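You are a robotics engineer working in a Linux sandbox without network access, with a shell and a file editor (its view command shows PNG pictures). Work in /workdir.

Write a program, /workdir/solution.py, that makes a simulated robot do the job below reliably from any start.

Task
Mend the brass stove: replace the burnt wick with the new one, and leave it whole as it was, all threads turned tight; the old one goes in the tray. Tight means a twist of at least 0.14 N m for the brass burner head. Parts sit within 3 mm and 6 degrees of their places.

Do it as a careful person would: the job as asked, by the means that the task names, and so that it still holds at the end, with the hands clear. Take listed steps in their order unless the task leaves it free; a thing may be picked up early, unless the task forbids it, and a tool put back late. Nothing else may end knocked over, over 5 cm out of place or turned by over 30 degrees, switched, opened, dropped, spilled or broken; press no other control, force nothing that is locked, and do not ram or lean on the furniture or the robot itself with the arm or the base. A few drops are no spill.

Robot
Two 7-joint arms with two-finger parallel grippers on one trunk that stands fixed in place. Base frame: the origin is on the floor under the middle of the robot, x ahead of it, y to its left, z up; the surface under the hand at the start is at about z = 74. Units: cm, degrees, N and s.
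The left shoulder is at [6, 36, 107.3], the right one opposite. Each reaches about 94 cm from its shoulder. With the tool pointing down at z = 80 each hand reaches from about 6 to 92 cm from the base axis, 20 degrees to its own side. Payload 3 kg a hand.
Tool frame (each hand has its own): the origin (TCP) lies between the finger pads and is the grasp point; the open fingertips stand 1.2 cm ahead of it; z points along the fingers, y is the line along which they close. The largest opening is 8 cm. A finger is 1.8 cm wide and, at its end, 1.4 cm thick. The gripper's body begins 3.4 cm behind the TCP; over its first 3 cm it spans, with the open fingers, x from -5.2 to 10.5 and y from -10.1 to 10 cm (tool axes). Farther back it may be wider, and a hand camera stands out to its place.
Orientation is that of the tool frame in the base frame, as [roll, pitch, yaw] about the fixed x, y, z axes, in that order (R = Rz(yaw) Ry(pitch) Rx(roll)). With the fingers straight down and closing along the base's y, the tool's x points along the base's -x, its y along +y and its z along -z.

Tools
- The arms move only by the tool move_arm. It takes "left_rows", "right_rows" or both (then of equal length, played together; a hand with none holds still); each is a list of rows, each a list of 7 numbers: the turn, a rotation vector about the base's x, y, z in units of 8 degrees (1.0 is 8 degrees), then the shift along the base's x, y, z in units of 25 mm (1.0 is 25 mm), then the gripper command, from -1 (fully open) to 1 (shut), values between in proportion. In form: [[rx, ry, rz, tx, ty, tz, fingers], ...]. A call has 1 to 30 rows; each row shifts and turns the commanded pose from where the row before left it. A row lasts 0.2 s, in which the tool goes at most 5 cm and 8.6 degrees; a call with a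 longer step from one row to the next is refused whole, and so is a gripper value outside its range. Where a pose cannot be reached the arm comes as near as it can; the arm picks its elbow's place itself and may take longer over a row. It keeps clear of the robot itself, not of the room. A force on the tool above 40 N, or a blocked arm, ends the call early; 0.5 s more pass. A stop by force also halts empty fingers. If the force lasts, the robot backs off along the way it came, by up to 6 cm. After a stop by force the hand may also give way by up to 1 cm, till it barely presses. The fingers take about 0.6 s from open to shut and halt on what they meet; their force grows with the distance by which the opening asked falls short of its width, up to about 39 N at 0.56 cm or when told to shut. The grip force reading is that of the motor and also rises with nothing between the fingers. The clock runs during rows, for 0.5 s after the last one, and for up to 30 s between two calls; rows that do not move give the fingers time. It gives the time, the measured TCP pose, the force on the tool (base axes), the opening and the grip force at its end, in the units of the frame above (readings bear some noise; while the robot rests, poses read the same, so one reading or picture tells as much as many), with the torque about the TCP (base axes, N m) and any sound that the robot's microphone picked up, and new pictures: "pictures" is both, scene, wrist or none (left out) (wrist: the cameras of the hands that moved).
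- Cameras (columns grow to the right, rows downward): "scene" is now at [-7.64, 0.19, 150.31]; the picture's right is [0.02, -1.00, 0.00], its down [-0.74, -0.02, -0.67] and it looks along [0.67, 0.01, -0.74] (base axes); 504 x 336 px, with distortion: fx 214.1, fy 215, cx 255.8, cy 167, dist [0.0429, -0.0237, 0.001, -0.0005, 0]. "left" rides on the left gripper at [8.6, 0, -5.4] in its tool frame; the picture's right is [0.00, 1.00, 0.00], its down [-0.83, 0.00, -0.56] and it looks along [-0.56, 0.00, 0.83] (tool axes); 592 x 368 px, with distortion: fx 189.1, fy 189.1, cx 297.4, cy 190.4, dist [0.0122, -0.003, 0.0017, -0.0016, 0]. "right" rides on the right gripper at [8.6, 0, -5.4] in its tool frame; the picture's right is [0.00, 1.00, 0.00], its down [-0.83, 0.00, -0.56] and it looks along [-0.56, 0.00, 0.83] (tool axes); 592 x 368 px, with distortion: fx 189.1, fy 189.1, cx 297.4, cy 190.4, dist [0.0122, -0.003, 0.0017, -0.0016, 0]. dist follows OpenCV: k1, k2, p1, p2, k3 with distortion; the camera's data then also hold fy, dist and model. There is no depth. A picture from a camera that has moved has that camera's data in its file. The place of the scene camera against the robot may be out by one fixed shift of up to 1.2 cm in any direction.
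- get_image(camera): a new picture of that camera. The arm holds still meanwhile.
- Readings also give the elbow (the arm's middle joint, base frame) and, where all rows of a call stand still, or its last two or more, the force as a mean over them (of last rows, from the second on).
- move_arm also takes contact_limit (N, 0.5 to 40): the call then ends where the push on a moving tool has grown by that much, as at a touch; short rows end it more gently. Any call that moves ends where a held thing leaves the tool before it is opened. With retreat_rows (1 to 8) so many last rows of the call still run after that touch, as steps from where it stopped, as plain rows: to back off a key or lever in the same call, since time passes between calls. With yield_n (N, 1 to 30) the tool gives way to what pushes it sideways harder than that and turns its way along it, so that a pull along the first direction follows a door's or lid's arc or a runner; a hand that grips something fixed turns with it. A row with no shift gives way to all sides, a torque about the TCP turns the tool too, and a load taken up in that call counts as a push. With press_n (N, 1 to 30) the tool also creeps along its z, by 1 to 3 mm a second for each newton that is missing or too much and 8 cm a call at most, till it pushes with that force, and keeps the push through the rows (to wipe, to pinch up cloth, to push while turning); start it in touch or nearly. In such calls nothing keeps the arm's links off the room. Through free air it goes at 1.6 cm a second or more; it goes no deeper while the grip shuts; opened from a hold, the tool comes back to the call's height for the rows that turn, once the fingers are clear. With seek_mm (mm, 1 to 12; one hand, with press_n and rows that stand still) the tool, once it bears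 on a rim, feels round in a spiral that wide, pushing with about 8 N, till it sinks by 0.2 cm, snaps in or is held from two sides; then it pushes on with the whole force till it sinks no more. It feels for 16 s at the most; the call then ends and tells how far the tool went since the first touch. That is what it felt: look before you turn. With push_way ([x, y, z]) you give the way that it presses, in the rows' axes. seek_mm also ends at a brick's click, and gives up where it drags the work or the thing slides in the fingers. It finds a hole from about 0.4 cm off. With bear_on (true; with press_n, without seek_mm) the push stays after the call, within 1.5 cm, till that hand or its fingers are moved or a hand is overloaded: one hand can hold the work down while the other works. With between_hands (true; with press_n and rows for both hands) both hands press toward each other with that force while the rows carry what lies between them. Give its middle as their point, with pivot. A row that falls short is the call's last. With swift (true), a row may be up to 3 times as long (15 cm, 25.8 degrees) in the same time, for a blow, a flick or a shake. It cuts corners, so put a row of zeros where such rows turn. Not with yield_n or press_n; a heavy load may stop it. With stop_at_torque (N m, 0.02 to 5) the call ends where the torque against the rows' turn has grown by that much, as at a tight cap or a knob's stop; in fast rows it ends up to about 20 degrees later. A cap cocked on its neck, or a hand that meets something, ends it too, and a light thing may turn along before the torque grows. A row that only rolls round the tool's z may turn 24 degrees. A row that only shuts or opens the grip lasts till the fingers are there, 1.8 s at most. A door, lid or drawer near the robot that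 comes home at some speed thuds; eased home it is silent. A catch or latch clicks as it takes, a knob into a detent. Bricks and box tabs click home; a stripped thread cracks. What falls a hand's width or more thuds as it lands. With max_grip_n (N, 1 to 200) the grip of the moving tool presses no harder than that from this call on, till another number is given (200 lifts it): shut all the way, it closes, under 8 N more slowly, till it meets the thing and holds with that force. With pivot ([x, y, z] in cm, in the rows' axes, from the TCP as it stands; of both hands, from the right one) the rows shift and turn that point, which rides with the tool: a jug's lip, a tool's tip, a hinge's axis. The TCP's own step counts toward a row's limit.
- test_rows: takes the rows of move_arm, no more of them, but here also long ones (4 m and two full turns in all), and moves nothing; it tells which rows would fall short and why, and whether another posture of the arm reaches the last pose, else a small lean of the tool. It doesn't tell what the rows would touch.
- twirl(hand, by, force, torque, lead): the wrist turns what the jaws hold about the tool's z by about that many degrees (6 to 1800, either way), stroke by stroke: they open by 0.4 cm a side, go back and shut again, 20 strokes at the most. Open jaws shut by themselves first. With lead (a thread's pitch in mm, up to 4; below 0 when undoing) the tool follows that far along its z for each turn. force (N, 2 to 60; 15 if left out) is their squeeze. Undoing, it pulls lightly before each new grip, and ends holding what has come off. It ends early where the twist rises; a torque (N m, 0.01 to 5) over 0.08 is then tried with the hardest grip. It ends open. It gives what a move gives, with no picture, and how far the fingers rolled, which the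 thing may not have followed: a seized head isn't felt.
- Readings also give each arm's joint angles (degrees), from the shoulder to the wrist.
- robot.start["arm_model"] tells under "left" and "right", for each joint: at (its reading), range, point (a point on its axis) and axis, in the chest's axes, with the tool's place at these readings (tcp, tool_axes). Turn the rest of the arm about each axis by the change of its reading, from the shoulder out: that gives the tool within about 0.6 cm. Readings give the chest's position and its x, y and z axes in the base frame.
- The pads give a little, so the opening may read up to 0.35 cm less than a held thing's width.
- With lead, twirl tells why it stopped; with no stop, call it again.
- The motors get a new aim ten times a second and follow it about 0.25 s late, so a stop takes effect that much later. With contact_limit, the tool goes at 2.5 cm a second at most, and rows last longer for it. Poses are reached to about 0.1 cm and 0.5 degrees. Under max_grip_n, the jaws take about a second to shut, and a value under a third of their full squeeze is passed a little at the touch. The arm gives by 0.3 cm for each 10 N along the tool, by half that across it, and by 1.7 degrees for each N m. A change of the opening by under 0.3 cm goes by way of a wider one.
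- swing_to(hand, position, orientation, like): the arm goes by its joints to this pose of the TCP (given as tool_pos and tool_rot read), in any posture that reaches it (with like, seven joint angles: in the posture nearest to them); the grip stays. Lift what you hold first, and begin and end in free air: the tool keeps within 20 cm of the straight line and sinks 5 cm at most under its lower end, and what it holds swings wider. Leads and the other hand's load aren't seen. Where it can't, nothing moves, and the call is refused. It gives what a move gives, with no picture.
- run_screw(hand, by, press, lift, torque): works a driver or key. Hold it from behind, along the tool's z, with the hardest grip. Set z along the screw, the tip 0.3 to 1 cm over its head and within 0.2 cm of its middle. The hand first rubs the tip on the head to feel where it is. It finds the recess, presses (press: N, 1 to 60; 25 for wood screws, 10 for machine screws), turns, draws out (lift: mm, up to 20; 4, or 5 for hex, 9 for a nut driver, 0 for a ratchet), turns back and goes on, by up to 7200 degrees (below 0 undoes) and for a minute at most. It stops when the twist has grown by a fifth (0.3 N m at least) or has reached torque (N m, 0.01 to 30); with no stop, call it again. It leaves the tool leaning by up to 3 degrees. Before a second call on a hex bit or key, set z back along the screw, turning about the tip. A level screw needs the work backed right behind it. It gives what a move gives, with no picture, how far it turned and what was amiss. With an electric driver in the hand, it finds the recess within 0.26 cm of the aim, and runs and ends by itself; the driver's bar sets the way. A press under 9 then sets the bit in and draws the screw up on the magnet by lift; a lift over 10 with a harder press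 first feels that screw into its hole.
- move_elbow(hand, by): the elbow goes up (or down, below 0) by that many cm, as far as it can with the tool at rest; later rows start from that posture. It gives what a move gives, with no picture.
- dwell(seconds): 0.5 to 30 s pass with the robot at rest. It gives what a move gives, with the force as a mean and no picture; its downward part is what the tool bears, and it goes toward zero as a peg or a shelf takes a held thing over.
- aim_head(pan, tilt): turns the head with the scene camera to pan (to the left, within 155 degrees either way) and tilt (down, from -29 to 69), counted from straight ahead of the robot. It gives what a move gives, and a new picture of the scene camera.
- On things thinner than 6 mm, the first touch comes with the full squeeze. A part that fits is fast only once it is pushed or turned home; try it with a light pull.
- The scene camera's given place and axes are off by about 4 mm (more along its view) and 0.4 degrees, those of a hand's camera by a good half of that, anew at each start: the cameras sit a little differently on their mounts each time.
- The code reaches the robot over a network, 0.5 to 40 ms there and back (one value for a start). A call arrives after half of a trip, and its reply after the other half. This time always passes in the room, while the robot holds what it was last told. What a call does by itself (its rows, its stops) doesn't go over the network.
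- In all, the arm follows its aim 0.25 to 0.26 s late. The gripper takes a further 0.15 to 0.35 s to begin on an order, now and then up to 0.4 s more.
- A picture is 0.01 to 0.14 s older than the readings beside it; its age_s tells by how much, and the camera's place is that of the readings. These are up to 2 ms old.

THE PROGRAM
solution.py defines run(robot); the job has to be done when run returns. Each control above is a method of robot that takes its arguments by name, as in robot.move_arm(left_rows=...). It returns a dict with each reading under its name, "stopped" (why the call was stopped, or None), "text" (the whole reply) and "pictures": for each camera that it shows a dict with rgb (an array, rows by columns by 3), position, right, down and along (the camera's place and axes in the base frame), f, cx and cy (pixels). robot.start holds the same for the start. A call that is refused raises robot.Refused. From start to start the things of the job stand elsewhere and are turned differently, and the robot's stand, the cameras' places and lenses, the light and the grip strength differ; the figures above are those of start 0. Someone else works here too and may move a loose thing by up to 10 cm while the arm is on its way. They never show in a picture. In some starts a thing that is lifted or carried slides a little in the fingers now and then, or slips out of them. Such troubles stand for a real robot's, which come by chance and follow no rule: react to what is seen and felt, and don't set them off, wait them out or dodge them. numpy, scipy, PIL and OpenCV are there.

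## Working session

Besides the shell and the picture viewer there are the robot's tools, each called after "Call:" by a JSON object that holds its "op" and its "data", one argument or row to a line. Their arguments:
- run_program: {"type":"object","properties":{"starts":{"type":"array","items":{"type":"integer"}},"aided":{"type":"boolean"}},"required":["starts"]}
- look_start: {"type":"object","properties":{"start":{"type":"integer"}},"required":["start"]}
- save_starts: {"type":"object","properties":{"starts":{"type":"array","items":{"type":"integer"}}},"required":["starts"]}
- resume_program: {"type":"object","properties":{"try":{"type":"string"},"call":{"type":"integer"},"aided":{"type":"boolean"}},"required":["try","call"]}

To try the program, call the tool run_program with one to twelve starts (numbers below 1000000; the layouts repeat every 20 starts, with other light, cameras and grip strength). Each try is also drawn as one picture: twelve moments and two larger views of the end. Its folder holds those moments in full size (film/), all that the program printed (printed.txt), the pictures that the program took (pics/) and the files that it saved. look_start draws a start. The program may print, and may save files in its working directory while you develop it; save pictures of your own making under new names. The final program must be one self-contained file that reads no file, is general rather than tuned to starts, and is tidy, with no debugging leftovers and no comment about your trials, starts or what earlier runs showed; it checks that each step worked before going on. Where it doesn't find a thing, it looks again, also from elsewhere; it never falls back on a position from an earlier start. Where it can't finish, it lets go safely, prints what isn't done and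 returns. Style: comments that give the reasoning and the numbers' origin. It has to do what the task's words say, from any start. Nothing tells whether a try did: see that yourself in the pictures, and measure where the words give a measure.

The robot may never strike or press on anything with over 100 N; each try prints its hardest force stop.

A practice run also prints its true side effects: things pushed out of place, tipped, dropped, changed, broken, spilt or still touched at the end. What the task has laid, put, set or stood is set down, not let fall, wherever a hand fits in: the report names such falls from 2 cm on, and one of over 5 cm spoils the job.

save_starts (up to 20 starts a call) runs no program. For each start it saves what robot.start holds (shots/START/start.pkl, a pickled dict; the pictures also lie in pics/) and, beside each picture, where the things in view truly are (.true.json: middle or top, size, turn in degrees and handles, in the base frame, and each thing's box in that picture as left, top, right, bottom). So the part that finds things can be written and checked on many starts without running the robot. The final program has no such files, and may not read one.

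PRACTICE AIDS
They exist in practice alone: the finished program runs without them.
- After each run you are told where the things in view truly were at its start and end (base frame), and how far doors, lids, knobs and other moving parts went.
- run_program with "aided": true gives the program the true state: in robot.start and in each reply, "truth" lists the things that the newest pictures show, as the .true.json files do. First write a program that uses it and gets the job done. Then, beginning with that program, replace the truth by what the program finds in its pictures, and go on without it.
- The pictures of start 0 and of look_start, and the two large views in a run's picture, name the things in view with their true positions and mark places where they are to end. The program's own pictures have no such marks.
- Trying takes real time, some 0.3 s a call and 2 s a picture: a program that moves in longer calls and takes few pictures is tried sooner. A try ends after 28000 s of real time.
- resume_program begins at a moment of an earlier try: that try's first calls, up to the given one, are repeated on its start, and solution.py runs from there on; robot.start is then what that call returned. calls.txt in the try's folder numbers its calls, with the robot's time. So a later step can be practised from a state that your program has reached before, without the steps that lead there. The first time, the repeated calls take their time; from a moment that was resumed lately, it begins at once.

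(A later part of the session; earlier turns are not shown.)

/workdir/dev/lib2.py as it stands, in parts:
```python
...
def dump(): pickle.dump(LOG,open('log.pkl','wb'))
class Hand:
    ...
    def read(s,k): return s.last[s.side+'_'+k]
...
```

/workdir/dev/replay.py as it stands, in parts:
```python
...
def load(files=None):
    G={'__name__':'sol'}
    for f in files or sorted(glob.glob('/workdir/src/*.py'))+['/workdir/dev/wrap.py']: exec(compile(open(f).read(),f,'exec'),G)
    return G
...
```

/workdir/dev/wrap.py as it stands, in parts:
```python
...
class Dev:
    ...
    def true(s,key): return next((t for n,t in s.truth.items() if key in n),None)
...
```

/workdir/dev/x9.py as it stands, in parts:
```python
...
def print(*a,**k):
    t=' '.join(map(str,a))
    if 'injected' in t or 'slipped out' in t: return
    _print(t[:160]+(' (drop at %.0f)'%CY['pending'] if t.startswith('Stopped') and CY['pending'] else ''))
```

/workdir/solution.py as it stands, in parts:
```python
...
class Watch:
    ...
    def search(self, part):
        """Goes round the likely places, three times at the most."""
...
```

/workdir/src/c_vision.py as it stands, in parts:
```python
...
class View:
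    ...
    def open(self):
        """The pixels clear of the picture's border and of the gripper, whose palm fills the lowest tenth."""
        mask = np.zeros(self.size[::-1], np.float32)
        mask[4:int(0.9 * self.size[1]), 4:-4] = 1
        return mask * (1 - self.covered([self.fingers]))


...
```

```bash
cd /workdir && sed -n 1001,1440p solution.py
```

```text
        hits, seen = votes(views, cells, body.colours, [self.tank])
        under_stove = (apart(cells, self.axis) < 9) & (body is self.board)
        mask = np.uint8((hits > np.maximum(0.5, 0.45 * seen)) | under_stove).reshape(self.cells.shape[:2])
        count, labels, stats, _ = cv2.connectedComponentsWithStats(cv2.morphologyEx(mask, cv2.MORPH_OPEN, disc(2)))
        if count > 1:
            patch = self.cells[labels == 1 + stats[1:, cv2.CC_STAT_AREA].argmax()]
            middle, sides, angle = cv2.minAreaRect(np.float32(patch[:, :2]))
            if np.allclose(sorted(sides), np.ptp(body.shape.cloud, axis=0)[:2], rtol=0.25):
                body.pose = frame((*middle, height), wrap(angle + 90 * (sides[0] > sides[1]), 180) * Z)
                fit(body, views, [0.5, 0.5, 0, 0, 0, 3], [self.tank])
                body.lost = False
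                return
        raise Mishap(f"no {body.colours[0]} thing of the right size is in view")

    def hiding_places(self):
        """Where a loose part's middle can be: just over the table, the board or the tank."""
        flat = self.cells[self.table]
        flat = flat[apart(np.abs(flat), np.abs(RIGHT_SHOULDER)) < 88]  # as far as a leaning hand gets
        flat[:, 2] = self.ground(flat) + 1.1
        high = grid(CELL, 7, 7, 5) + self.axis + 9.5 * Z
        gap = self.tank.distance(high)
        high = high[(gap > 0.4) & ((gap < 1.5) | (apart(high, self.axis) < 2))]
        return np.r_[flat[self.tank.distance(flat) > 0.5], high]

    # ------------------------------------------------------------ keeping clear

    def obstacles(self, *but):
        return np.concatenate([self.clutter, self.snags, *[body.cloud for body in self.bodies(*but)]])

    def clearances(self, hand, stance_, opening, obstacles, loaded=True):
        """How far the gripper and its load are from the surfaces, and from the things on them."""
        tool = pose_of(stance_)
        moving = [Body(gripper(round(opening, 1), True), tool)]
        if hand.load and loaded:
            moving.append(Body(hand.load.shape, tool @ hand.grasp))
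        points = np.concatenate([body.cloud for body in moving])
        surface = points[:, 2].min() - self.mat
        if self.board.pose is not None:
            surface = min(surface, self.board.distance(points).min())
        return surface, min(body.distance(obstacles).min(initial=99) for body in moving)

    def lifted(self, hand, stance_, opening, obstacles):
        """The stance raised until it is clear, also of any stray small part, and kept within reach."""
        while stance_[2] < self.mat + 45:
            stance_ = hand.drawn_in(stance_)
            surface, things = self.clearances(hand, stance_, opening, obstacles)
            lack = MARGIN - min(surface - 2, things)
            if lack <= 0:
                break
            stance_[2] += max(lack, 0.4)
        return stance_

    def route(self, hand, goals, opening):
        """Straight up, across in plan no higher than needed (so a slip falls little), straight down."""
        line = [hand.aim]
        for goal in goals:
            count = int(max(apart(goal, line[-1]) / 2.8, np.abs(goal - line[-1])[3:].sum() / 8)) + 1
            line += list(np.linspace(line[-1], goal, count + 1)[1:])
        obstacles = self.obstacles(hand.load)
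        line = np.array([self.lifted(hand, stance_, opening, obstacles) for stance_ in line])
        heights = np.max([line[:, 2], np.r_[line[1:, 2], 0], np.r_[0, line[:-1, 2]]], 0)
        line[:, 2] = np.minimum(np.maximum.accumulate(heights), np.maximum.accumulate(heights[::-1])[::-1])
        return [*line, goals[-1]]

    def can_lower(self, hand, goal, opening, obstacles, margin):
        """Whether the open gripper can come down to that stance, at last along its fingers, within reach."""
        if not (hand.may_reach(goal) and hand.may_reach(behind(goal, HOVER))):
            return False
        for way in (0, 1, 2.5, HOVER, 7, 10, 14):
            stance_ = above(behind(goal, min(way, HOVER)), max(0, way - HOVER))
            surface, things = self.clearances(hand, stance_, opening, obstacles, loaded=False)
            if surface < 0.1 or things < margin:
                return False
        return hand.reaches(goal)

    def can_seat(self, hand, goal):
        """Whether the part, as it lies in the fingers, can be put on the stove with the tool there."""
        fingers = Body(gripper(round(hand.opening, 1), True), pose_of(goal))
        upright = np.abs(goal[4:]).max() < (5 if hand.load is self.head else 20)  # the head has to be turned
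        clear = fingers.distance(self.obstacles(hand.load)).min() > -0.04  # the error of the measures
        return upright and clear and hand.reaches(goal)

    def doorway(self, stance_):
        """The pot rest need not clear the burner: along one leg's heading, the others pass beside it."""
        way = wrap(heading(self.tank.pose[:3, 0]) + 90, 120) - 90
        return stance_ + [*12 * level(way), 0, 0, 0]

    # ------------------------------------------------------------ grips and places

    def grips(self, part, askew=False):
        """Ways to take the part, as (cost, stance, width), counting how well it can then be set down.

        A lean at the grip and the opposite one at setting down turn a fallen part upright. Costs
        are in degrees of tilt left over, so that counts most; the rest prefers plain, deep grips.
        """
        if askew:
            return [] if part is self.rest else list(askew_grips(part))
        ways = rest_grips(part) if part is self.rest else round_grips(part, part in (self.outer, self.inner))
        return [(cost + landing(part, squared(part, pose_of(goal)))[0] + 0.02 * abs(goal[3]), goal, width)
                for cost, goal, width in ways]

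    def choose_grip(self, hand, part, askew):
        """The best grip that is clear and in reach, as (stance, width, gap); a spent one comes last."""
        def rank(way):
            return way[0] + 100 * sum(np.all(np.abs(way[1] - spent) < [1, 1, 1, 20, 10, 10])
                                      for spent in part.spent_grips)

        ways = sorted(self.grips(part, askew), key=rank)
        if part.seated:  # the plain grip is made to fit there
            return next(((goal, width, part.gap) for _, goal, width in ways if hand.reaches(goal)), None)
        obstacles = self.obstacles(part)
        for margin, play in ((0.6, PLAY), (0.1, 1.0)):
            for _, goal, width in ways:
                if self.can_lower(hand, goal, width + play, obstacles, margin):
                    return goal, width, width + play
        return None

    def resting(self, hand, spot, yaw):
        """The stance that lets the held part down on that spot."""
        goal = stance((0, 0, 0), yaw, landing(hand.load, hand.grasp)[1])
        part = Body(hand.load.shape, pose_of(goal) @ hand.grasp)
        fingers = Body(gripper(round(hand.opening, 1), True), pose_of(goal))
        goal[:3] = spot - [*part.middle[:2], min(part.foot, fingers.foot - 0.15)]
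        return goal

    def choose_spot(self, hand, near):
        """A place on the bare mat for the held part, as close to `near` as leaves room to work."""
        part = hand.load
        upright = landing(part, hand.grasp)[0] < ROCKS_BACK
        half = np.ptp(part.shape.cloud[:, 0]) / 2
        spots = self.cells[::4, ::4][self.room[::4, ::4] > half + 2.5]
        spots = spots[apart(spots, hand.shoulder) < EASY_REACH]
        for other in self.loose_besides(part) if part is self.rest else ():  # it would be in the housing's way
            spots = spots[apart(spots, other.middle) > half + 14]
        obstacles = self.obstacles(part)
        # One that is not yet upright must be taken again with the hand leaning, which needs more room.
        room = half + (5 if upright else 12)
        # Better where the right hand, which does the fitting, reaches it, and away from what may have moved.
        costs = apart(spots, near) + 100 * (apart(spots, RIGHT_SHOULDER) > EASY_REACH) * (part is not self.burnt)
        for body in self.bodies(part):
            costs += 5 * body.lost * np.clip(body.shape.radius + STRAY + 8 - apart(spots, body.middle), 0, None)
        # After a grip that did not serve, the next is tried somewhere else and from another side.
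        for spent in part.spent_grips:
            costs += 50 * (apart(spots, spent) < half + 3)
        yaws = np.roll([np.clip(hand.aim[3], -45, 135), 90, 0, 45, -45, 135, 180], -len(part.spent_grips))
        for spot in spots[np.argsort(costs)]:
            if apart(obstacles, spot).min() > room:
                for yaw in yaws:
                    goal = self.resting(hand, spot, yaw)
                    if (self.can_lower(hand, goal, hand.opening + PLAY, obstacles, 1)
                            and (upright or self.can_right(hand, goal, obstacles))):
                        return spot, yaw
        raise Stuck(f"there is no room to set the {part.name} down")

    def can_right(self, hand, goal, obstacles):
        """Whether the held part, let go there, can be taken again in a way that rights it further."""
        part = copy.copy(hand.load)
        part.pose = self.settled(part, pose_of(goal) @ hand.grasp)
        now = landing(part, hand.grasp)[0]
        return any(landing(part, squared(part, pose_of(grip)))[0] < now - 25
                   and self.can_lower(hand, grip, width + PLAY, obstacles, 0.6) for _, grip, width in self.grips(part))




# ---------------------------------------------------------------- finding things

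# Camera stations as (yaw, lean, distance). Circling the stove shows how the camera sits on the hand.
ORBIT = ((0, 0, 19), (80, 0, 19), (160, 0, 19), (160, -30, 24), (80, -30, 19), (0, -30, 19), (0, 25, 24))
# Views from above as (x, y from the stove, yaw): the usual round, and a wider one to look again.
ROUNDS = (((0, 14, 0), (0, -8, 90), (0, -8, 170), (5, -48, 130), (0, -36, 0)),
          ((5, -52, 40), (5, -30, 150), (8, -5, -40), (0, 28, 120), (5, 28, 0)))
LEVEL = [0.5, 0.5, 0, 0, 0, 5]  # the freedom of a thing that stands on a level surface
RISING = [0, 0, 0.3, 0, 0, 0]
FREE = [1, 1, 1, 20, 20, 20]
STILL = np.zeros((1, 3))


def attitudes(shape, middle, tilts):
    """Poses with the shape's middle at that point and its axis at these tilts."""
    return [frame(middle) @ turn @ frame(-shape.middle) for turn in tilted(tilts, 25)]


def open_end_is_down(cap_, views):
    """A cap's outline is the same either way up, but its flat top is smoothly lit and its hollow is not.

    ln(brightness) strays from a plane by under 0.03 over closed ends and by 0.08 or more over open ones.
    """
    spots = grid(cap_.width / 24, 2, 2)
    spots = spots[apart(spots, (0, 0)) < 0.36 * cap_.width]
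    plane, heights, evidence = spots + Z, cap_.shape.cloud[:, 2], 0
    for height, sign in ((heights.min(), -1), (heights.max(), 1)):
        end = carry(cap_.pose, spots + height * Z)
        for view in views:
            facing = sign * cap_.pose[:3, 2] @ unit(view.eye - end.mean(0))
            if facing > 0.3 and sample(view.open, view.project(end)).min() > 0.5:
                light = sample(view.tint, view.project(end))[:, 2]
                stray = np.std(light - plane @ np.linalg.lstsq(plane, light, rcond=None)[0])
                evidence += sign * facing * np.clip(np.log(0.05 / stray), -1, 1)
    return evidence >= 0


def turned_over(part):
    return part.pose @ about(part.shape.middle, 180 * X)


def note_look(body, name, before, seen):
    """A thing that a look misses has to be searched for, unless a search has just found it at the
    very place where the last look missed it: then it is only hard to see from there, as in a shadow.
    """
    missed_at, body.missed_at = body.missed_at, None
    if not seen:
        body.pose = before
        if missed_at is None or apart(missed_at, body.middle) > 0.5:
            body.missed_at = body.middle
            body.lose()
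            raise Mishap(f"the {name} is not where it was")


class Watch:
    """Moves the hands about the bench and keeps what is known of it up to date."""

    def __init__(self, robot):
        self.bench = Bench()
        self.right, self.left = Hand(robot, "right"), Hand(robot, "left")
        self.hand = self.left  # the one at work; the other waits at its home
        self.first_views = []

    def travel(self, *goals, gap=None, look=False):
        """Goes round all that is known; the fingers change their opening only once they are clear."""
        hand = self.hand
        path = self.bench.route(hand, goals, max(hand.opening, hand.gap, gap or 0))
        if gap not in (None, hand.gap) and path[0][2] > hand.aim[2] + 0.5:
            hand.move([path.pop(0)])
        hand.move(path, gap, look=look)
        return hand.view() if look else None

    def use(self, hand):
        if hand is not self.hand:
            self.travel(self.hand.home)
            self.hand = hand
            if not hand.calibrated and not self.bench.tank.lost:
                self.measure_stove()

    def unwind(self):
        """An arm that has gone round at the shoulder (joints 1 and 3) soon meets a joint's end."""
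        if not self.hand.load and np.abs(self.hand.reading("joint angles")[[0, 2]]).max() > 95:
            with contextlib.suppress(OutOfReach):
                self.travel(self.hand.home)
            self.hand.swing_home()

    def view_of(self, target, yaw, lean, distance):
        """A picture with the camera aimed at the target, or from as near to there as the arm gets."""
        hand = self.hand
        goal = stance((0, 0, 0), np.clip(yaw, *hand.yaws(target) + [10, -10]), lean)
        goal[:3] = target - carry(pose_of(goal) @ CAMERA, distance * Z)
        self.unwind()
        with contextlib.suppress(OutOfReach):
            for _ in range(12):
                goal = self.bench.lifted(hand, goal, 8, self.bench.obstacles(hand.load))
                if hand.reaches(goal):
                    return self.travel(goal, gap=None if hand.load else 8, look=True)
                goal[:3] += 3 * level(heading([56, -20 * hand.mirror] - goal[:2]))  # to where all is easy
        return hand.look()

    def views_round(self, body, place, yaws, lean, distance):
        views = [self.view_of(place, yaw * self.hand.mirror, lean, distance + 2 * body.shape.radius) for yaw in yaws]
        self.bench.note_mat(views)
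        return views

    def overview(self, stations):
        self.use(self.right)
        return [self.view_of(self.bench.axis + [x, y, 0], yaw, -20, 34) for x, y, yaw in stations]

    def survey(self):
        """Maps the table. A second call adds views from elsewhere."""
        self.first_views += self.overview(ROUNDS[bool(self.first_views)])
        self.bench.chart(self.first_views)

    # ------------------------------------------------------------ the tray

    def find_tray(self):
        """Looks round its last place and, if the hand is free, then over the whole table."""
        bench = self.bench
        views = self.views_round(bench.tray, bench.tray.middle, (0, 70, 140), -10, 12)
        with contextlib.suppress(Mishap):
            bench.find_tray(views)
        if bench.tray.lost and not self.hand.load:
            bench.find_tray([view for stations in ROUNDS for view in self.overview(stations)])

    def sight_tray(self, view):
        """Measures the tray again near where it was. Its outline scores over 1, and its floor is all red."""
        bench, tray, before = self.bench, self.bench.tray, self.bench.tray.pose
        score = best_fit(tray, [before], [view], grid(0.15, 1.5, 1.5), LEVEL, bench.around(tray.middle, tray))
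        hits, seen = votes([view], carry(tray.pose, grid(0.5, 3.5, 4.5) + TRAY_FLOOR * Z), tray.colours, [bench.burnt])
        note_look(tray, "tray", before, score > 0.8 and hits.sum() > 0.7 * seen.sum())

    # ------------------------------------------------------------ the stove

    def core(self):
        """The tank joined with the parts that sit on it without play, and those parts."""
        bench = self.bench
        parts = [part for part in (bench.burnt, bench.fresh, *[bench.head] * bench.tight) if part.seated]
        return Body(joined(TANK, *[part.shape for part in parts]), bench.tank.pose), parts

    def find_stove(self):
        """Looks for brass from high up, at four stations if need be, and tries the stove's outline on it."""
        bench = self.bench
        self.use(self.right)
        shape = joined(TANK, *[part.shape for part in bench.parts if part.seated])
        foot = bench.mat + BOARD_HEIGHT
        places = grid(1, 30, 50) + [60, 0, foot + 4]
        for x, y, yaw in ((58, -8, 0), (50, -30, 0), (50, 15, 0), (55, -8, 90)):
            view = self.view_of(np.array([x, y, foot]), yaw, -10, 43)
            hits, _ = votes([view], places, ("brass",), blur=3)
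            for place in peaks(places, hits, 0.25, 3, 10):
                stove = Body(shape, None)
                height = foot if bench.board.lost else bench.ground(place[None])[0]
                poses = [frame((*place[:2], height), turn * Z) for turn in range(0, 360, 15)]
                if best_fit(stove, poses, [view], grid(0.4, 3.6, 3.6), LEVEL, blur=1.5) > 0.75:
                    bench.put_stove(stove.pose)
                    return self.measure_stove()
        raise Stuck("the stove is nowhere to be seen")

    def orbit(self, stations):
        return [self.view_of(self.bench.axis + 12.5 * Z, yaw * self.hand.mirror, *rest) for yaw, *rest in stations]

    def measure_stove(self):
        bench, hand = self.bench, self.hand
        if hand.mat_tint is None:
            self.view_of(bench.axis, 0, -10, 43)
        bench.tank.lose()
        views = self.orbit(ORBIT)
        if not hand.calibrated:
            self.calibrate(views)
        self.sight_stove(views, turns=(0, 120, 240))

    def calibrate(self, views):
        """Fits the camera's seat on the hand and the stove's place together."""
        bench = self.bench
        # The pot rest's thin, dark lines make the best mark while it is on.
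        mark = Body(REST, bench.tank.pose) if bench.rest.seated else self.core()[0]
        first = not self.right.calibrated  # the table's height is measured once
        sweep(mark, views, grid(0.25, 1, 1, 1.5 * first), blur=1.5)
        for _ in range(2):
            quality = fit(mark, views, [1, 1, first, 0, 0, 5], with_mount=True)
        if quality < 0.4:  # a true fit has about 0.7 of its outline on edges
            raise Mishap("the stove's outline does not fit its pictures")
        self.hand.calibrated = True
        bench.mat = mark.pose[2, 3] - BOARD_HEIGHT
        bench.put_stove(mark.pose)

    def sight_stove(self, views, turns=(0,)):
        """Measures the stove again near where it was. There it scores about 1.2; under half of that, it has gone."""
        bench = self.bench
        core, parts = self.core()
        others = bench.around(bench.axis, bench.tank, *parts)
        poses = [core.pose @ frame(turn=turn * Z) for turn in turns]
        if best_fit(core, poses, views, grid(0.15, 0.9, 0.9), LEVEL, others) < 0.6:
            bench.tank.lose()
            raise Mishap("the stove is not where it was")
        # What matters most is the burner's axis, so its own edges have the last word.
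        burner = Body(joined(BURNER, *[part.shape for part in parts]), core.pose)
        fit(burner, views, [0.05, 0.05, 0, 0, 0, 0], others)
        bench.put_stove(burner.pose)

    # ------------------------------------------------------------ loose parts

    def refit(self, part, views, freedom):
        """Measures a part again within 1.2 cm of where it was; True if it is seen there."""
        shifts = grid(0.15, *1.2 * np.sign(freedom[:3]))
        return best_fit(part, [part.pose], views, shifts, freedom, self.bench.around(part.middle, part)) > part.least

    def sight(self, part, views, freedom=LEVEL):
        before = part.pose
        note_look(part, part.name, before, self.refit(part, views, freedom))

    def sight_load(self, view):
        """Checks how the held part lies now; between the pads it can only swing, and slide by its weight."""
        hand, part = self.hand, self.hand.load
        tool, others = hand.pose, self.bench.around(part.middle, part)
        pinched = part is self.bench.rest  # a spoke sets it less squarely than a broad side does
        kept, slid = Body(part.shape, None, part.colours), Body(part.shape, None, part.colours)
        score = best_fit(kept, [part.pose], [view], STILL,
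                         [0.2, 0.03, 0.02, 1 * pinched, 0.3 + pinched, 1 * pinched], others, axes=tool)
        swings = [about(tool[:3, 3], angle * tool[:3, 1]) @ part.pose for angle in range(-36, 37, 6)]
        downs = unit(np.linspace(-Z, tool[:3, :3] @ hand.lifted_along, 7))  # the hand may have leaned over since
        slides = (np.arange(0, 2.4, 0.1)[:, None, None] * downs).reshape(-1, 3)
        slid_score = best_fit(slid, swings, [view], slides, [0.03, 0.03, 0.2, 1 * pinched, 5, 1 * pinched],
                              others, axes=tool)
        # One picture tells less than the grip did, so that stands unless it clearly fits worse.
        swing = np.linalg.norm(turn_of(slid.pose @ inverse(part.pose)))
        if slid_score > score + 0.15 and (np.linalg.norm(slid.middle - part.middle) > 0.25 or swing > 5):
            part.pose = slid.pose
        elif pinched:
            part.pose = kept.pose
        hand.grasp = inverse(tool) @ part.pose

    def search(self, part):
        """Goes round the likely places, three times at the most."""
        bench = self.bench
        recognise = self.recognise_rest if part is bench.rest else self.recognise
        for place in (place for _ in range(3) for place in self.likely_places(part)):
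            near_left = apart(place, self.right.shoulder) > max(80, apart(place, self.left.shoulder))
            self.use(self.left if near_left else self.right)
            views = self.views_round(part, place, (-30, 50, 130), -15, 12)
            score = recognise(part, views, place)
            if score and part is bench.rest:  # it may have been far out in the pictures
                views += self.views_round(part, part.middle, (-30, 50, 130), -15, 12)
                score *= self.refit(part, views, FREE)
            elif 0 < score < 1.5 * part.least:  # a weak match is tried again from closer and lower down
                views += self.views_round(part, part.middle, (170, 90, 10), 5, 9)
                score = recognise(part, views, part.middle)
            if score:
                if part in (bench.outer, bench.inner):
                    self.tell_ends(part, views)
                part.lost, part.seated = False, bench.in_place(part)
                return
        raise Stuck(f"the {part.name} is not to be found within reach")

    def likely_places(self, part):
        """Where it was last, what has its colour from above and then from elsewhere, and the burner."""
        bench = self.bench
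        on_burner = carry(bench.tank.pose, part.shape.middle)
        if part.pose is None:
            yield from self.coloured_places(part, self.first_views)
        elif apart(part.middle, on_burner) < 3:
            yield on_burner
        else:
            yield part.middle * [1, 1, 0] + (bench.ground(part.middle[None])[0] + 0.6 * part.shape.radius) * Z
        if part is bench.rest:  # its ring is found within 21 cm of a place, so two rows along the table will do
            for x, y in ((0, -50), (0, -25), (18, -38), (18, -12), (18, 14), (0, 25)):
                yield bench.axis + [x, y, 5]
        else:
            for stations in ROUNDS:
                yield from self.coloured_places(part, self.overview(stations))
        yield on_burner

    def coloured_places(self, part, views):
        bench = self.bench
```

```bash
cd /workdir && sed -n 1441,1851p solution.py
```

```text
        places = bench.hiding_places()
        scores = blobs(views, places, part, bench.lookalikes(part))
        if part is not bench.fresh:  # what lay on the table from the beginning is something else
            scores -= blobs(self.first_views, places, part).clip(0) * (apart(places, bench.axis) > STOVE_RADIUS)
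        return peaks(places, scores, 0.05, 3, 3)

    def recognise(self, part, views, place):
        """Fits a small part within 3 cm of that place, however it lies. Returns its score, or 0."""
        bench = self.bench
        others = bench.around(place, part)
        points = place + grid(0.25, 3, 3, 2)
        points = points[points[:, 2] > bench.mat + 0.4]
        scores, on_burner = blobs(views, points, part, bench.lookalikes(part)), apart(place, bench.axis) < 3
        if scores.max() < 0.05 and not on_burner:  # there the stove's own colours are in the way
            return 0
        middle = points[scores.argmax()]
        free, lying = Body(part.shape, None, part.colours), Body(part.shape, None, part.colours)
        poses = attitudes(part.shape, middle, np.arange(0, 181 if part is bench.head else 91, 22.5))
        score = best_fit(free, poses + [bench.tank.pose] * int(on_burner), views,
                         grid(0.25, 1, 1, 1.25), FREE, others, blur=1.5)
        # Lying at rest on the surface is likelier than any other way, so that may fit a little worse.
        poses = [bench.settled(part, pose) for pose in (free.pose, *attitudes(part.shape, middle, part.rests))]
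        lying_score = best_fit(lying, poses, views, grid(0.2, 1.2, 1.2), LEVEL, others, count=8)
        best = lying if lying_score > score - 0.1 else free
        overlap = -min(best.foot - bench.mat, *[other.distance(best.cloud).min() for other in (bench.board, *others)])
        ruled_out = sum(apart(best.middle, end) < 2 for end in part.dead_ends) > 1
        if max(score, lying_score) < part.least or overlap > 0.6 or ruled_out:
            return 0
        part.pose = turned_over(best) if part.shape is WICK and tilt_of(best.pose) > 90 else best.pose
        return max(score, lying_score)

    def tell_ends(self, cap_, views):
        """Turns the cap's pose over if its ends have been mixed up; one that lies is looked into."""
        if 50 < tilt_of(cap_.pose) < 130:
            yaws = [stance(cap_.middle, heading(cap_.pose[:3, 2]) + turn)[3] for turn in (0, 180)]
            views = [self.view_of(cap_.middle, yaw, 10, 17) for yaw in yaws]
        if not open_end_is_down(cap_, views):
            cap_.pose = turned_over(cap_)

    def recognise_rest(self, rest, views, place):
        """Finds the pot rest's ring (radius 6.5, at a height of 15.4), then on which side its legs are."""
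        bench = self.bench
        ring = best_ring(views, (*place[:2], bench.mat + 11.2), 6.5, rest.colours)
        poses = [ring @ frame(turn=flip * X) @ frame(-15.4 * Z, spin * Z)
                 for flip in (0, 180) for spin in range(0, 120, 10)]
        poses = [pose for pose in poses if Body(REST, pose).foot > bench.mat - 3] + [bench.tank.pose]
        trial, others = Body(REST, None, rest.colours), bench.around(ring[:3, 3], rest)
        score = best_fit(trial, poses, views, grid(0.35, 0.7, 0.7, 0.7), FREE, others, blur=2)
        if score < rest.least:
            return 0
        rest.pose = trial.pose
        return score


# ---------------------------------------------------------------- the job

TOUCH = dict(pace=0.16, contact_limit=3)  # six times the force's noise; short rows keep the overrun near 1 mm
STROKE = (-72, 183)  # the wrist's yaws for turning the head: 30 rows of 8.5 degrees
TURNS = 3.6  # the thread takes about three
TWIST = 0.22  # the 0.14 asked for, plus three times the torque's noise
TRIES = 12  # of any one step
# The parts have 1 to 2 mm of play, so after a miss the aim is varied in steps of that size.
NUDGES = [np.zeros(6)] + [np.r_[size * level(way), np.zeros(3)] for size in (0.13, 0.26) for way in (0, 180, 90, 270)]


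class Job(Watch):
    def __init__(self, robot):
        super().__init__(robot)
        self.robot, self.checked, self.twist = robot, False, 0.0

    def next_step(self):
        """What is to be done now, judged by what is known of the bench; None when all is done."""
        bench, load = self.bench, self.hand.load
        if load:  # left over from a step that went wrong
            return (self.hand.let_go,) if load.seated else (self.discard if load is bench.burnt else self.park, load)
        if bench.tank.lost:
            return (self.find_stove,)
        if bench.tray.lost:
            return (self.survey,) if bench.tray.pose is None else (self.find_tray,)
        for part in bench.parts:
            if part.lost:
                return self.search, part
        if not bench.off_stove(bench.burnt):
            for part in (bench.rest, bench.outer, bench.inner, bench.head):
                if bench.in_the_way(part):
                    return self.take_off, part
        if not bench.in_tray(bench.burnt):
            return self.discard, bench.burnt
        for part in (bench.fresh, bench.head, bench.inner, bench.outer, bench.rest):
            if not part.seated:
                return self.put_on, part
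            if part is bench.head and not bench.tight:
                return self.tighten, part
        return None if self.checked else (self.check_tray,)

    def work(self):
        tries = collections.Counter()
        while step := self.next_step():
            action, *parts = step
            title = " the ".join([action.__name__.replace("_", " "), *[part.name for part in parts]])
            tries[title] += 1
            if tries[title] > TRIES:
                raise Stuck(f"{TRIES} tries to {title} failed")
            try:
                self.unwind()
                action(*parts)
            except (Mishap, self.robot.Refused) as mishap:
                print(f"Trying to {title}: {mishap}")
                if isinstance(mishap, Bump):
                    self.bench.doubt(self.hand)

    # ------------------------------------------------------------ picking up and setting down

    def grip(self, part, goal, width, gap):
        """Looks from just behind the grip, comes down to where the part is now and shuts the fingers."""
        bench, hand, before = self.bench, self.hand, part.pose
        view = self.travel(behind(goal, HOVER), gap=gap, look=True)
        threaded = part is bench.head and part.seated
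        if part.seated:  # a stroke on the head may have dragged the tank round
            self.sight_stove([view], turns=(0, 7, -7, 15, -15, 30, -30) if threaded else (0,))
        self.sight(part, [view], RISING if threaded else LEVEL)
        if part is bench.rest:
            goal = stance_of(part.pose @ inverse(before) @ pose_of(goal))
        else:
            goal = goal + [*(part.middle - carry(before, part.shape.middle)), 0, 0, 0]
        try:
            hand.sync()
            arrived = hand.move([behind(goal, HOVER - 1), goal], contact_limit=5)
            if (goal - hand.aim)[:3] @ hand.pose[:3, 2] > 0.4:
                raise Bump("the fingers met something on their way down")
            if arrived and np.linalg.norm(goal[:3] - hand.pose[:3, 3]) > 0.17:  # the holds leave 0.2 to spare
                hand.trim()
                hand.move([goal])
            hand.close_on(part, width)
        except Mishap:
            part.lose()
            raise

    def take(self, part, hands=None, may_clear=True):
        """Picks the part up with the first of the hands that has a clear grip on it, square if it can be."""
        for hand, askew in itertools.product(hands or (self.right, self.left), (False, True)):
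            if not any(hand.may_reach(goal) for _, goal, _ in self.bench.grips(part, askew)):
                continue
            self.use(hand)
            if way := self.bench.choose_grip(hand, part, askew):
                part.spent_grips.append(way[0])  # until it has proved good
                self.grip(part, *way)
                if landing(part, hand.grasp)[0] < ROCKS_BACK:
                    part.spent_grips.clear()
                part.seated = False
                hand.move([above(hand.aim, 2.4)], pace=0.6)
                return
        if may_clear and (other := self.bench.neighbour(part)):
            self.take(other, may_clear=False)
            self.park(other)
            raise Mishap(f"the {other.name} had to be moved first")
        part.dead_ends.append(part.middle)
        part.lose()
        raise Mishap(f"there is no way to grip the {part.name} as it lies")

    def hover_over(self, spot, yaw, via=()):
        """Brings the load over the spot, high enough to clear a small part or the tray, and looks."""
        return self.travel(*via, above(self.bench.resting(self.hand, spot, yaw), 4), look=True)

    def set_down(self, spot, yaw, via=()):
        """Lowers the held part until it bears on the surface, lets go and sees that it stays."""
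        bench, hand, part = self.bench, self.hand, self.hand.load
        self.sight_load(self.hover_over(spot, yaw, via))
        goal = bench.resting(hand, spot, yaw)
        spare = Body(gripper(round(hand.opening, 1), True), pose_of(goal)).foot - spot[2]  # under the fingertips
        hand.sync()
        hand.move([above(goal, 1)], pace=0.4, contact_limit=3)
        hand.move([above(goal, -min(0.5, spare - 0.15))], **TOUCH)
        if hand.aim[2] > goal[2] + 0.9 and not hand.askew:
            raise Bump("something is in the way where it was to go")
        if hand.askew or min(abs(rest - tilt_of(part.pose)) for rest in part.rests) > 6:
            part.lose()  # it will rock over, and is to be measured anew
        part.pose = bench.settled(part, part.pose)
        hand.let_go(look=True)
        if not part.lost:
            self.sight(part, [hand.view()])

    def park(self, part):
        """Sets the held part on the mat on this hand's side of the board, the tall pot rest farther off."""
        bench, hand = self.bench, self.hand
        near = bench.axis - [0, hand.mirror * (52 if part is bench.rest else 24), 0]
        near[0] = max(near[0], 58)  # closer in, the wrist cannot lean for a new grip
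        leaving = part is bench.rest and not bench.off_stove(part)
        self.set_down(*bench.choose_spot(hand, near), via=[bench.doorway(hand.aim)] * int(leaving))

    def take_off(self, part):
        if part is self.bench.head and part.seated:
            self.unscrew(part)
        else:
            self.take(part)
        self.park(part)

    # ------------------------------------------------------------ the tray

    def tray_yaw(self, hand):
        """A yaw in reach at which the fingers open along the tray's longer side, or None."""
        tray = self.bench.tray
        yaws = heading(tray.pose[:3, 0]) + np.array([0, 180])
        return next((yaw for yaw in yaws if hand.may_reach(stance(tray.middle + 0.5 * Z, yaw))), None)

    def discard(self, wick):
        """Lays the wick in the tray, or beside it if this hand does not reach in or would have to lean."""
        bench, tray = self.bench, self.bench.tray
        if not self.hand.load:
            self.take(wick, sorted((self.right, self.left), key=lambda hand: self.tray_yaw(hand) is None))
        if tray.lost:
            self.find_tray()
        yaw = self.tray_yaw(self.hand)
        if tray.lost or yaw is None or abs(landing(wick, self.hand.grasp)[1]) > 15:
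            return self.set_down(*bench.choose_spot(self.hand, tray.middle))
        self.sight_tray(self.hover_over(carry(tray.pose, TRAY_FLOOR * Z), yaw))
        self.set_down(carry(tray.pose, TRAY_FLOOR * Z), yaw)

    def check_tray(self):
        bench = self.bench
        self.use(self.right)
        views = [self.view_of(bench.burnt.middle, yaw, 0, 22) for yaw in (0, 60)]
        self.sight_tray(views[-1])
        self.sight(bench.burnt, views)
        self.checked = bench.in_tray(bench.burnt)

    # ------------------------------------------------------------ putting parts on

    def put_on(self, part):
        bench = self.bench
        if part is bench.rest:  # its legs must meet the sockets, and the tank may have been dragged round
            self.use(self.right)
            self.sight_stove(self.orbit(ORBIT[3:6]), turns=range(0, 360, 6))
        self.take(part)
        hand = self.hand
        tank_yaw = heading(bench.tank.pose[:3, 0])
        spin = (wrap(tank_yaw, 120) if part is bench.rest else STROKE[1] if part is bench.head else 0) - tank_yaw

        def goal():
            return hand.bringing(bench.tank.pose @ frame(turn=spin * Z))

        if not bench.can_seat(hand, goal()):  # set down, it will lie better for the next grip
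            return self.park(part)
        entering = part is bench.rest and bench.off_stove(part)
        view = self.travel(*[bench.doorway(goal())] * int(entering), above(goal(), part.entry + 1.2), look=True)
        for nudge in NUDGES:
            self.sight_load(view)
            self.sight_stove([view])
            if not bench.can_seat(hand, goal()):
                raise Mishap("it has shifted too far in the fingers")
            if self.insert(part, goal() + nudge):
                break
            hand.move([above(goal(), part.entry + 1.2)], pace=1, look=True)
            view = hand.view()
        else:
            if part in (bench.inner, bench.outer):  # the only other way for a cap to stand
                hand.grasp = inverse(hand.pose) @ turned_over(part)
            raise Mishap("it does not go into its place")
        part.seated = True
        if part is bench.head:
            return self.tighten(part)
        hand.let_go(look=True)
        views = [hand.view(), self.view_of(bench.axis + part.hold, 90, 0, 17)]
        self.sight_stove(views)
        self.sight(part, views, FREE)
        if not bench.in_place(part):
            part.lose()
            raise Mishap("it is not seen to sit in its place")

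    def insert(self, part, goal):
        """Lowers the part until it bears; True if it went home. The last bit is cut up to centre the hand."""
        hand = self.hand
        for height in (0.9, 0.6, 0.3):
            hand.trim()
            hand.move([above(goal, part.entry + height)], pace=0.5)
        hand.trim()
        # A touch may be a mere rub. The hand gives way to it, so on a chamfer the next is nearer the middle.
        start = goal
        for _ in range(5):
            hand.move([above(start, goal[2] - 0.4 - start[2])], **TOUCH)
            start = hand.aim
            # The nearest false seats are 0.4 too high for a cap, and 0.15 for the head on the stem's tip.
            if hand.pose[2, 3] - goal[2] < (THREAD + 0.1 if part is self.bench.head else 0.25):
                return True
        return False

    # ------------------------------------------------------------ the thread

    def grip_head(self, yaw):
        """Takes hold of the head on the stove; returns how high it stands on its thread."""
        head = self.bench.head
        self.use(self.right)
        self.grip(head, stance(carry(head.pose, head.hold), yaw), head.width, head.gap)
        return head.middle[2] - carry(self.bench.tank.pose, head.shape.middle)[2]

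    def turn_head(self, by, **limits):
        """Turns the held head about its own axis; False if the twist stopped it."""
        hand = self.hand
        hand.sync()
        angles = np.linspace(0, by, int(abs(by) / 8.51) + 2)[1:]
        return hand.move([stance_of(about(hand.load.middle, angle * Z) @ hand.pose) for angle in angles],
                         spin=8.55, **limits)

    def unscrew(self, head):
        """Undoes the head and lifts it. The hand presses down, so the board's friction holds the tank."""
        bench = self.bench
        turned = stroke = extra = 0
        for _ in range(14):  # twice the strokes that the thread needs
            before = bench.tank.pose
            self.grip_head(STROKE[0])
            dragged = turn_of(bench.tank.pose @ inverse(before))[2]
            turned += stroke - dragged
            if turned > 360 * TURNS and self.lifts_off(head):
                return
            extra = min(10, extra + 5 * (dragged > 10))  # more push, if the tank came along
            # A short, hard-pressed stroke breaks it loose; after that it runs freely.
            stroke, press = (STROKE[1] - STROKE[0], 8 + extra) if turned > 15 else (30, 20 + extra)
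            bench.tight = False
            self.hand.move([self.hand.aim] * 3, press_n=press)
            self.turn_head(stroke, press_n=press)
            self.hand.let_go()
        raise Mishap("the head does not come off")

    def lifts_off(self, head):
        """Raises the head a little, and sets it back if the tank is seen to come along."""
        bench, hand, start = self.bench, self.hand, self.hand.aim
        hand.move([above(start, 0.8)], pace=0.25, look=True)
        tank = Body(TANK, bench.tank.pose)
        sweep(tank, [hand.view()], grid(0.1, z=1), bench.around(bench.axis, bench.tank))
        head.seated = tank.pose[2, 3] > bench.axis[2] + 0.3
        if head.seated:
            hand.move([start], pace=0.25)
        return not head.seated

    def tighten(self, head):
        """Runs the head down until the twist rises, then pulls it tight if it is seen to be home."""
        for _ in range(10):  # twice the strokes that the thread needs
            if not self.hand.load:
                self.grip_head(STROKE[1])
            snug = not self.turn_head(STROKE[0] - self.hand.aim[3], press_n=10, stop_at_torque=0.1)
            self.hand.let_go()
            if snug:
                self.bench.tight = self.grip_head(90) < THREAD / 2 and self.pull_tight()
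                self.hand.let_go()
                if self.bench.tight:
                    return
        self.unscrew(head)
        raise Mishap("the head's thread did not take")

    def pull_tight(self):
        """Turns on until three readings at rest agree that the twist is reached.

        The twist climbs slowly over the thread's last 20 degrees, but by over 0.1 a degree at its
        end, so the steps are small.
        """
        hand = self.hand
        for step in range(40):
            press = 20 if step < 24 else 28  # more, should the tank be slipping on the board
            self.turn_head(-1.5 if step else 0, press_n=press)
            twists = []
            for _ in range(3):
                twists.append(hand.reading("torque")[2])
                self.twist = np.mean(twists)
                if self.twist < TWIST:
                    break
                hand.move()
            else:
                return True
        return False

    # ------------------------------------------------------------ the end

    def lower_and_let_go(self):
        hand = self.hand
        if hand.load and not hand.load.seated:
            hand.move([above(hand.aim, self.bench.mat - hand.load.foot)], **TOUCH)
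        if hand.load:
            hand.let_go()

    def withdraw(self):
        """Leaves nothing in the fingers and the hands clear, whatever may still go wrong."""
        load = self.hand.load
        steps_ = [lambda: self.park(load)] if load and not load.seated else []
        for step in (*steps_, self.lower_and_let_go, lambda: self.travel(self.hand.home)):
            try:
                step()
            except (Mishap, Stuck, self.robot.Refused) as mishap:
                print(f"Withdrawing: {mishap}")

    def undone(self):
        bench = self.bench
        if bench.tray.pose is None:
            return ["nothing was begun"]
        missing = [f"the {part.name} is not on the stove" for part in bench.parts
                   if part is not bench.burnt and not part.seated]
        if not bench.tight:
            missing.append("the head is not tight")
        if bench.burnt.lost or not bench.in_tray(bench.burnt):
            missing.append("the burnt wick is not in the tray")
        return missing


def run(robot):
    job = Job(robot)
    try:
        job.work()
        print(f"The wick is replaced, the head is tight at {job.twist:.2f} N m, and the old wick is in the tray.")
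    except Exception as reason:  # Stuck, or anything unforeseen: either way the job ends in good order
        print(f"Stopped: {reason}. Not done: {'; '.join(job.undone()) or 'the last check'}.")
    finally:
        job.withdraw()
```

```bash
cd /workdir && cat mk.sh && ls runs | tail -24 && python3 - <<'E'
import json,glob,numpy as np
for s in range(20):
    f=sorted(glob.glob(f'shots/{s}/**/*scene*.true.json',recursive=True))
    if not f: continue
    t=json.load(open(f[0]))
    if s==0: print(json.dumps(t)[:1500])
E
```

```text
#!/bin/bash
# ./mk.sh            final program
# ./mk.sh dev [x.py] with the logging wrapper and extra hooks
cd /workdir
cat src/*.py > solution.py
if [ "$1" = dev ]; then cat dev/wrap.py >> solution.py; [ -n "$2" ] && cat dev/$2 >> solution.py; fi
python -c "import solution" && wc -l solution.py
034_start317
034_start318
034_start319
034_start320
034_start321
034_start322
034_start323
034_start324
035_start4005
035_start4006
035_start4007
035_start4008
035_start4009
035_start4010
035_start4011
035_start4012
035_start4013
035_start4014
036_start83
036_start85
036_start87
036_start91
036_start93
036_start95
{"time_s": 0.0, "things": [{"name": "new wick", "centre": [48.9, -31.3, 75.5], "size": [3.8, 3.8, 1.2], "yaw": 170.0, "tilt": 34, "foot_top_z": [73.6, 77.3], "box": [329, 181, 338, 190]}, {"name": "drilled outer cap", "centre": [60.5, -12.0, 87.9], "size": [3.7, 3.7, 2.9], "yaw": -90.0, "tilt": 0, "foot_top_z": [86.4, 89.3], "box": [285, 141, 295, 150]}, {"name": "three legged pot rest", "centre": [60.6, -12.0, 84.6], "size": [14.0, 13.9, 14.0], "yaw": -90.0, "tilt": 0, "foot_top_z": [77.6, 91.6], "box": [273, 127, 308, 165]}, {"name": "brass burner head", "centre": [60.5, -12.0, 86.2], "size": [4.4, 4.4, 3.6], "yaw": -90.0, "tilt": 0,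 "foot_top_z": [84.4, 88.0]}, {"name": "burnt wick", "centre": [60.5, -12.0, 82.6], "size": [3.8, 3.8, 1.2], "yaw": -90.0, "tilt": 0, "foot_top_z": [82.0, 83.2], "box": [284, 151, 293, 158]}, {"name": "scrap tray", "top": [59.0, 16.2, 74.4], "size": [10.4, 8.4], "yaw": -61.0}, {"name": "tray", "centre": [59.0, 16.2, 75.3], "size": [11.0, 9.0, 2.6], "yaw": -61.0, "tilt": 0, "foot_top_z": [74.0, 76.6], "box": [211, 155, 240, 178]}, {"name": "red lead", "centre": [78.4, 11.0, 74.3], "corners": [[71.0, 13.4, 74.2], [70.8, 9.1, 74.2], [88.1, 8.0, 74.6], [88.1, 14.0, 74.6]], "top_z": 74.7, "box": [233, 128, 247, 151]}, {"name": "grey lead", "centre": [78.4, 25.0, 74.2], "corners": [[70.9, 26.9, 74.2], [71.0, 22.6, 74.2], [88.1, 22.0, 74.5], [88.1, 28.0, 74.5]], "top_z": 74.5, "box": [205, 128, 222, 151]}]}
```

```bash
cd /workdir && python3 - <<'E'
import json,glob,numpy as np
wrap=lambda a,p:(a+p/2)%p-p/2
for s in range(20):
    f=sorted(glob.glob(f'shots/{s}/**/*.true.json',recursive=True))
    for g in f:
        t=json.load(open(g))
        r=[x for x in t['things'] if 'pot rest' in x['name']]
        if r:
            r=r[0]; print(s, r['centre'], r['yaw']); break
E
cat runs/035_start4007/printed.txt; ls runs/035_start4007; sed -n 1,60p runs/035_start4007/calls.txt | cut -c1-220
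```

```text
0 [60.6, -12.0, 84.6] -90.0
1 [55.6, -12.0, 84.6] -90.0
2 [65.6, -2.0, 84.6] -90.0
3 [65.6, -7.0, 84.6] -90.0
4 [55.6, -12.0, 84.6] -90.0
5 [70.6, -17.0, 84.6] -90.0
6 [60.6, -2.0, 84.6] -90.0
7 [50.6, 3.0, 84.6] -90.0
8 [60.6, -12.0, 84.6] -90.0
9 [65.6, -2.0, 84.6] -90.0
10 [65.6, -7.0, 84.6] -90.0
11 [55.6, -12.0, 84.6] -90.0
12 [60.6, -12.0, 84.6] -90.0
13 [60.6, 3.0, 84.6] -90.0
14 [55.6, -12.0, 84.6] -90.0
15 [55.6, -7.0, 84.6] -90.0
16 [60.6, -2.0, 84.6] -90.0
17 [55.6, -7.0, 84.6] -90.0
18 [55.6, -7.0, 84.6] -90.0
19 [65.6, -2.0, 84.6] -90.0
Trying to take off the pot rest: it slipped out of the fingers
Stopped: the pot rest is not to be found within reach. Not done: the pot rest is not on the stove; the new wick is not on the stove; the burnt wick is not in the tray.
calls.txt
film
film.png
pics
printed.txt
solution.py
1 2.6 s move_arm
2 2.7 s test_rows
3 5.0 s move_arm
4 11.8 s test_rows
5 14.3 s move_arm
6 14.4 s test_rows
7 17.7 s move_arm
8 17.8 s test_rows
9 21.1 s move_arm
10 21.1 s test_rows
11 23.1 s move_arm
12 23.1 s test_rows
13 26.4 s move_arm
14 26.5 s test_rows
15 29.8 s move_arm
16 29.9 s test_rows
17 32.4 s move_arm
18 49.1 s test_rows
19 51.4 s move_arm
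20 51.4 s test_rows
21 55.0 s move_arm
22 55.0 s test_rows
23 58.4 s move_arm
24 58.4 s test_rows
25 62.5 s move_arm
26 62.5 s test_rows
27 67.1 s move_arm
28 68.2 s test_rows
29 71.3 s move_arm
30 71.3 s test_rows
31 74.7 s move_arm
32 74.7 s test_rows
33 78.0 s move_arm
34 84.7 s test_rows
35 85.6 s move_arm
36 90.5 s move_arm
37 94.0 s move_arm
38 95.1 s move_arm
39 95.9 s move_arm
40 97.2 s move_arm
41 97.2 s test_rows
42 99.5 s move_arm
43 99.5 s test_rows
44 100.5 s move_arm
45 102.6 s move_arm
46 102.6 s test_rows
47 106.0 s move_arm
48 106.0 s test_rows
49 109.3 s move_arm
50 117.8 s test_rows
51 123.2 s move_arm
52 123.2 s test_rows
53 126.5 s move_arm
54 126.5 s test_rows
55 129.9 s move_arm
56 136.9 s test_rows
57 142.3 s move_arm
58 142.3 s test_rows
59 145.7 s move_arm
60 145.7 s test_rows
```

```bash
cd /workdir && python3 - <<'E'
import re
p='src/e_bench.py'; s=open(p).read()
print(repr(s[-120:])); q=open('src/f_watch.py').read() if __import__('os').path.exists('src/f_watch.py') else None
print(repr(q[:80]) if q else __import__('os').listdir('src'))
E
```

```text
'                 and self.can_lower(hand, grip, width + PLAY, obstacles, 0.6) for _, grip, width in self.grips(part))\n\n\n'
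'\n\n# ---------------------------------------------------------------- finding thi'
```

```bash
cd /workdir && python3 - <<'E'
p='src/e_bench.py'; s=open(p).read().rstrip('\n')+'\n'; open(p,'w').write(s)
E
./mk.sh && diff solution.py dev/good_035.py; python3 - <<'E'
import ast,re
a=open('/workdir/solution.py').read(); b=open('/workdir/dev/good_035.py').read()
print('same AST', ast.dump(ast.parse(a))==ast.dump(ast.parse(b)))
print('runs of 3+ blank lines', len(re.findall(r'\n{4,}',a)))
print('longest line', max(map(len,a.split('\n'))))
print([w for w in ('open(','pickle','truth','imwrite','aided') if re.search(r'(?<![\w.])'+re.escape(w),a)])
E
grep -n "open(" solution.py; cp solution.py dev/good_037.py; rm -rf __pycache__
```

```text
1849 solution.py
1163a1164,1165
> 
> 
same AST True
runs of 3+ blank lines 0
longest line 120
['open(']
436:    def open(self):
```

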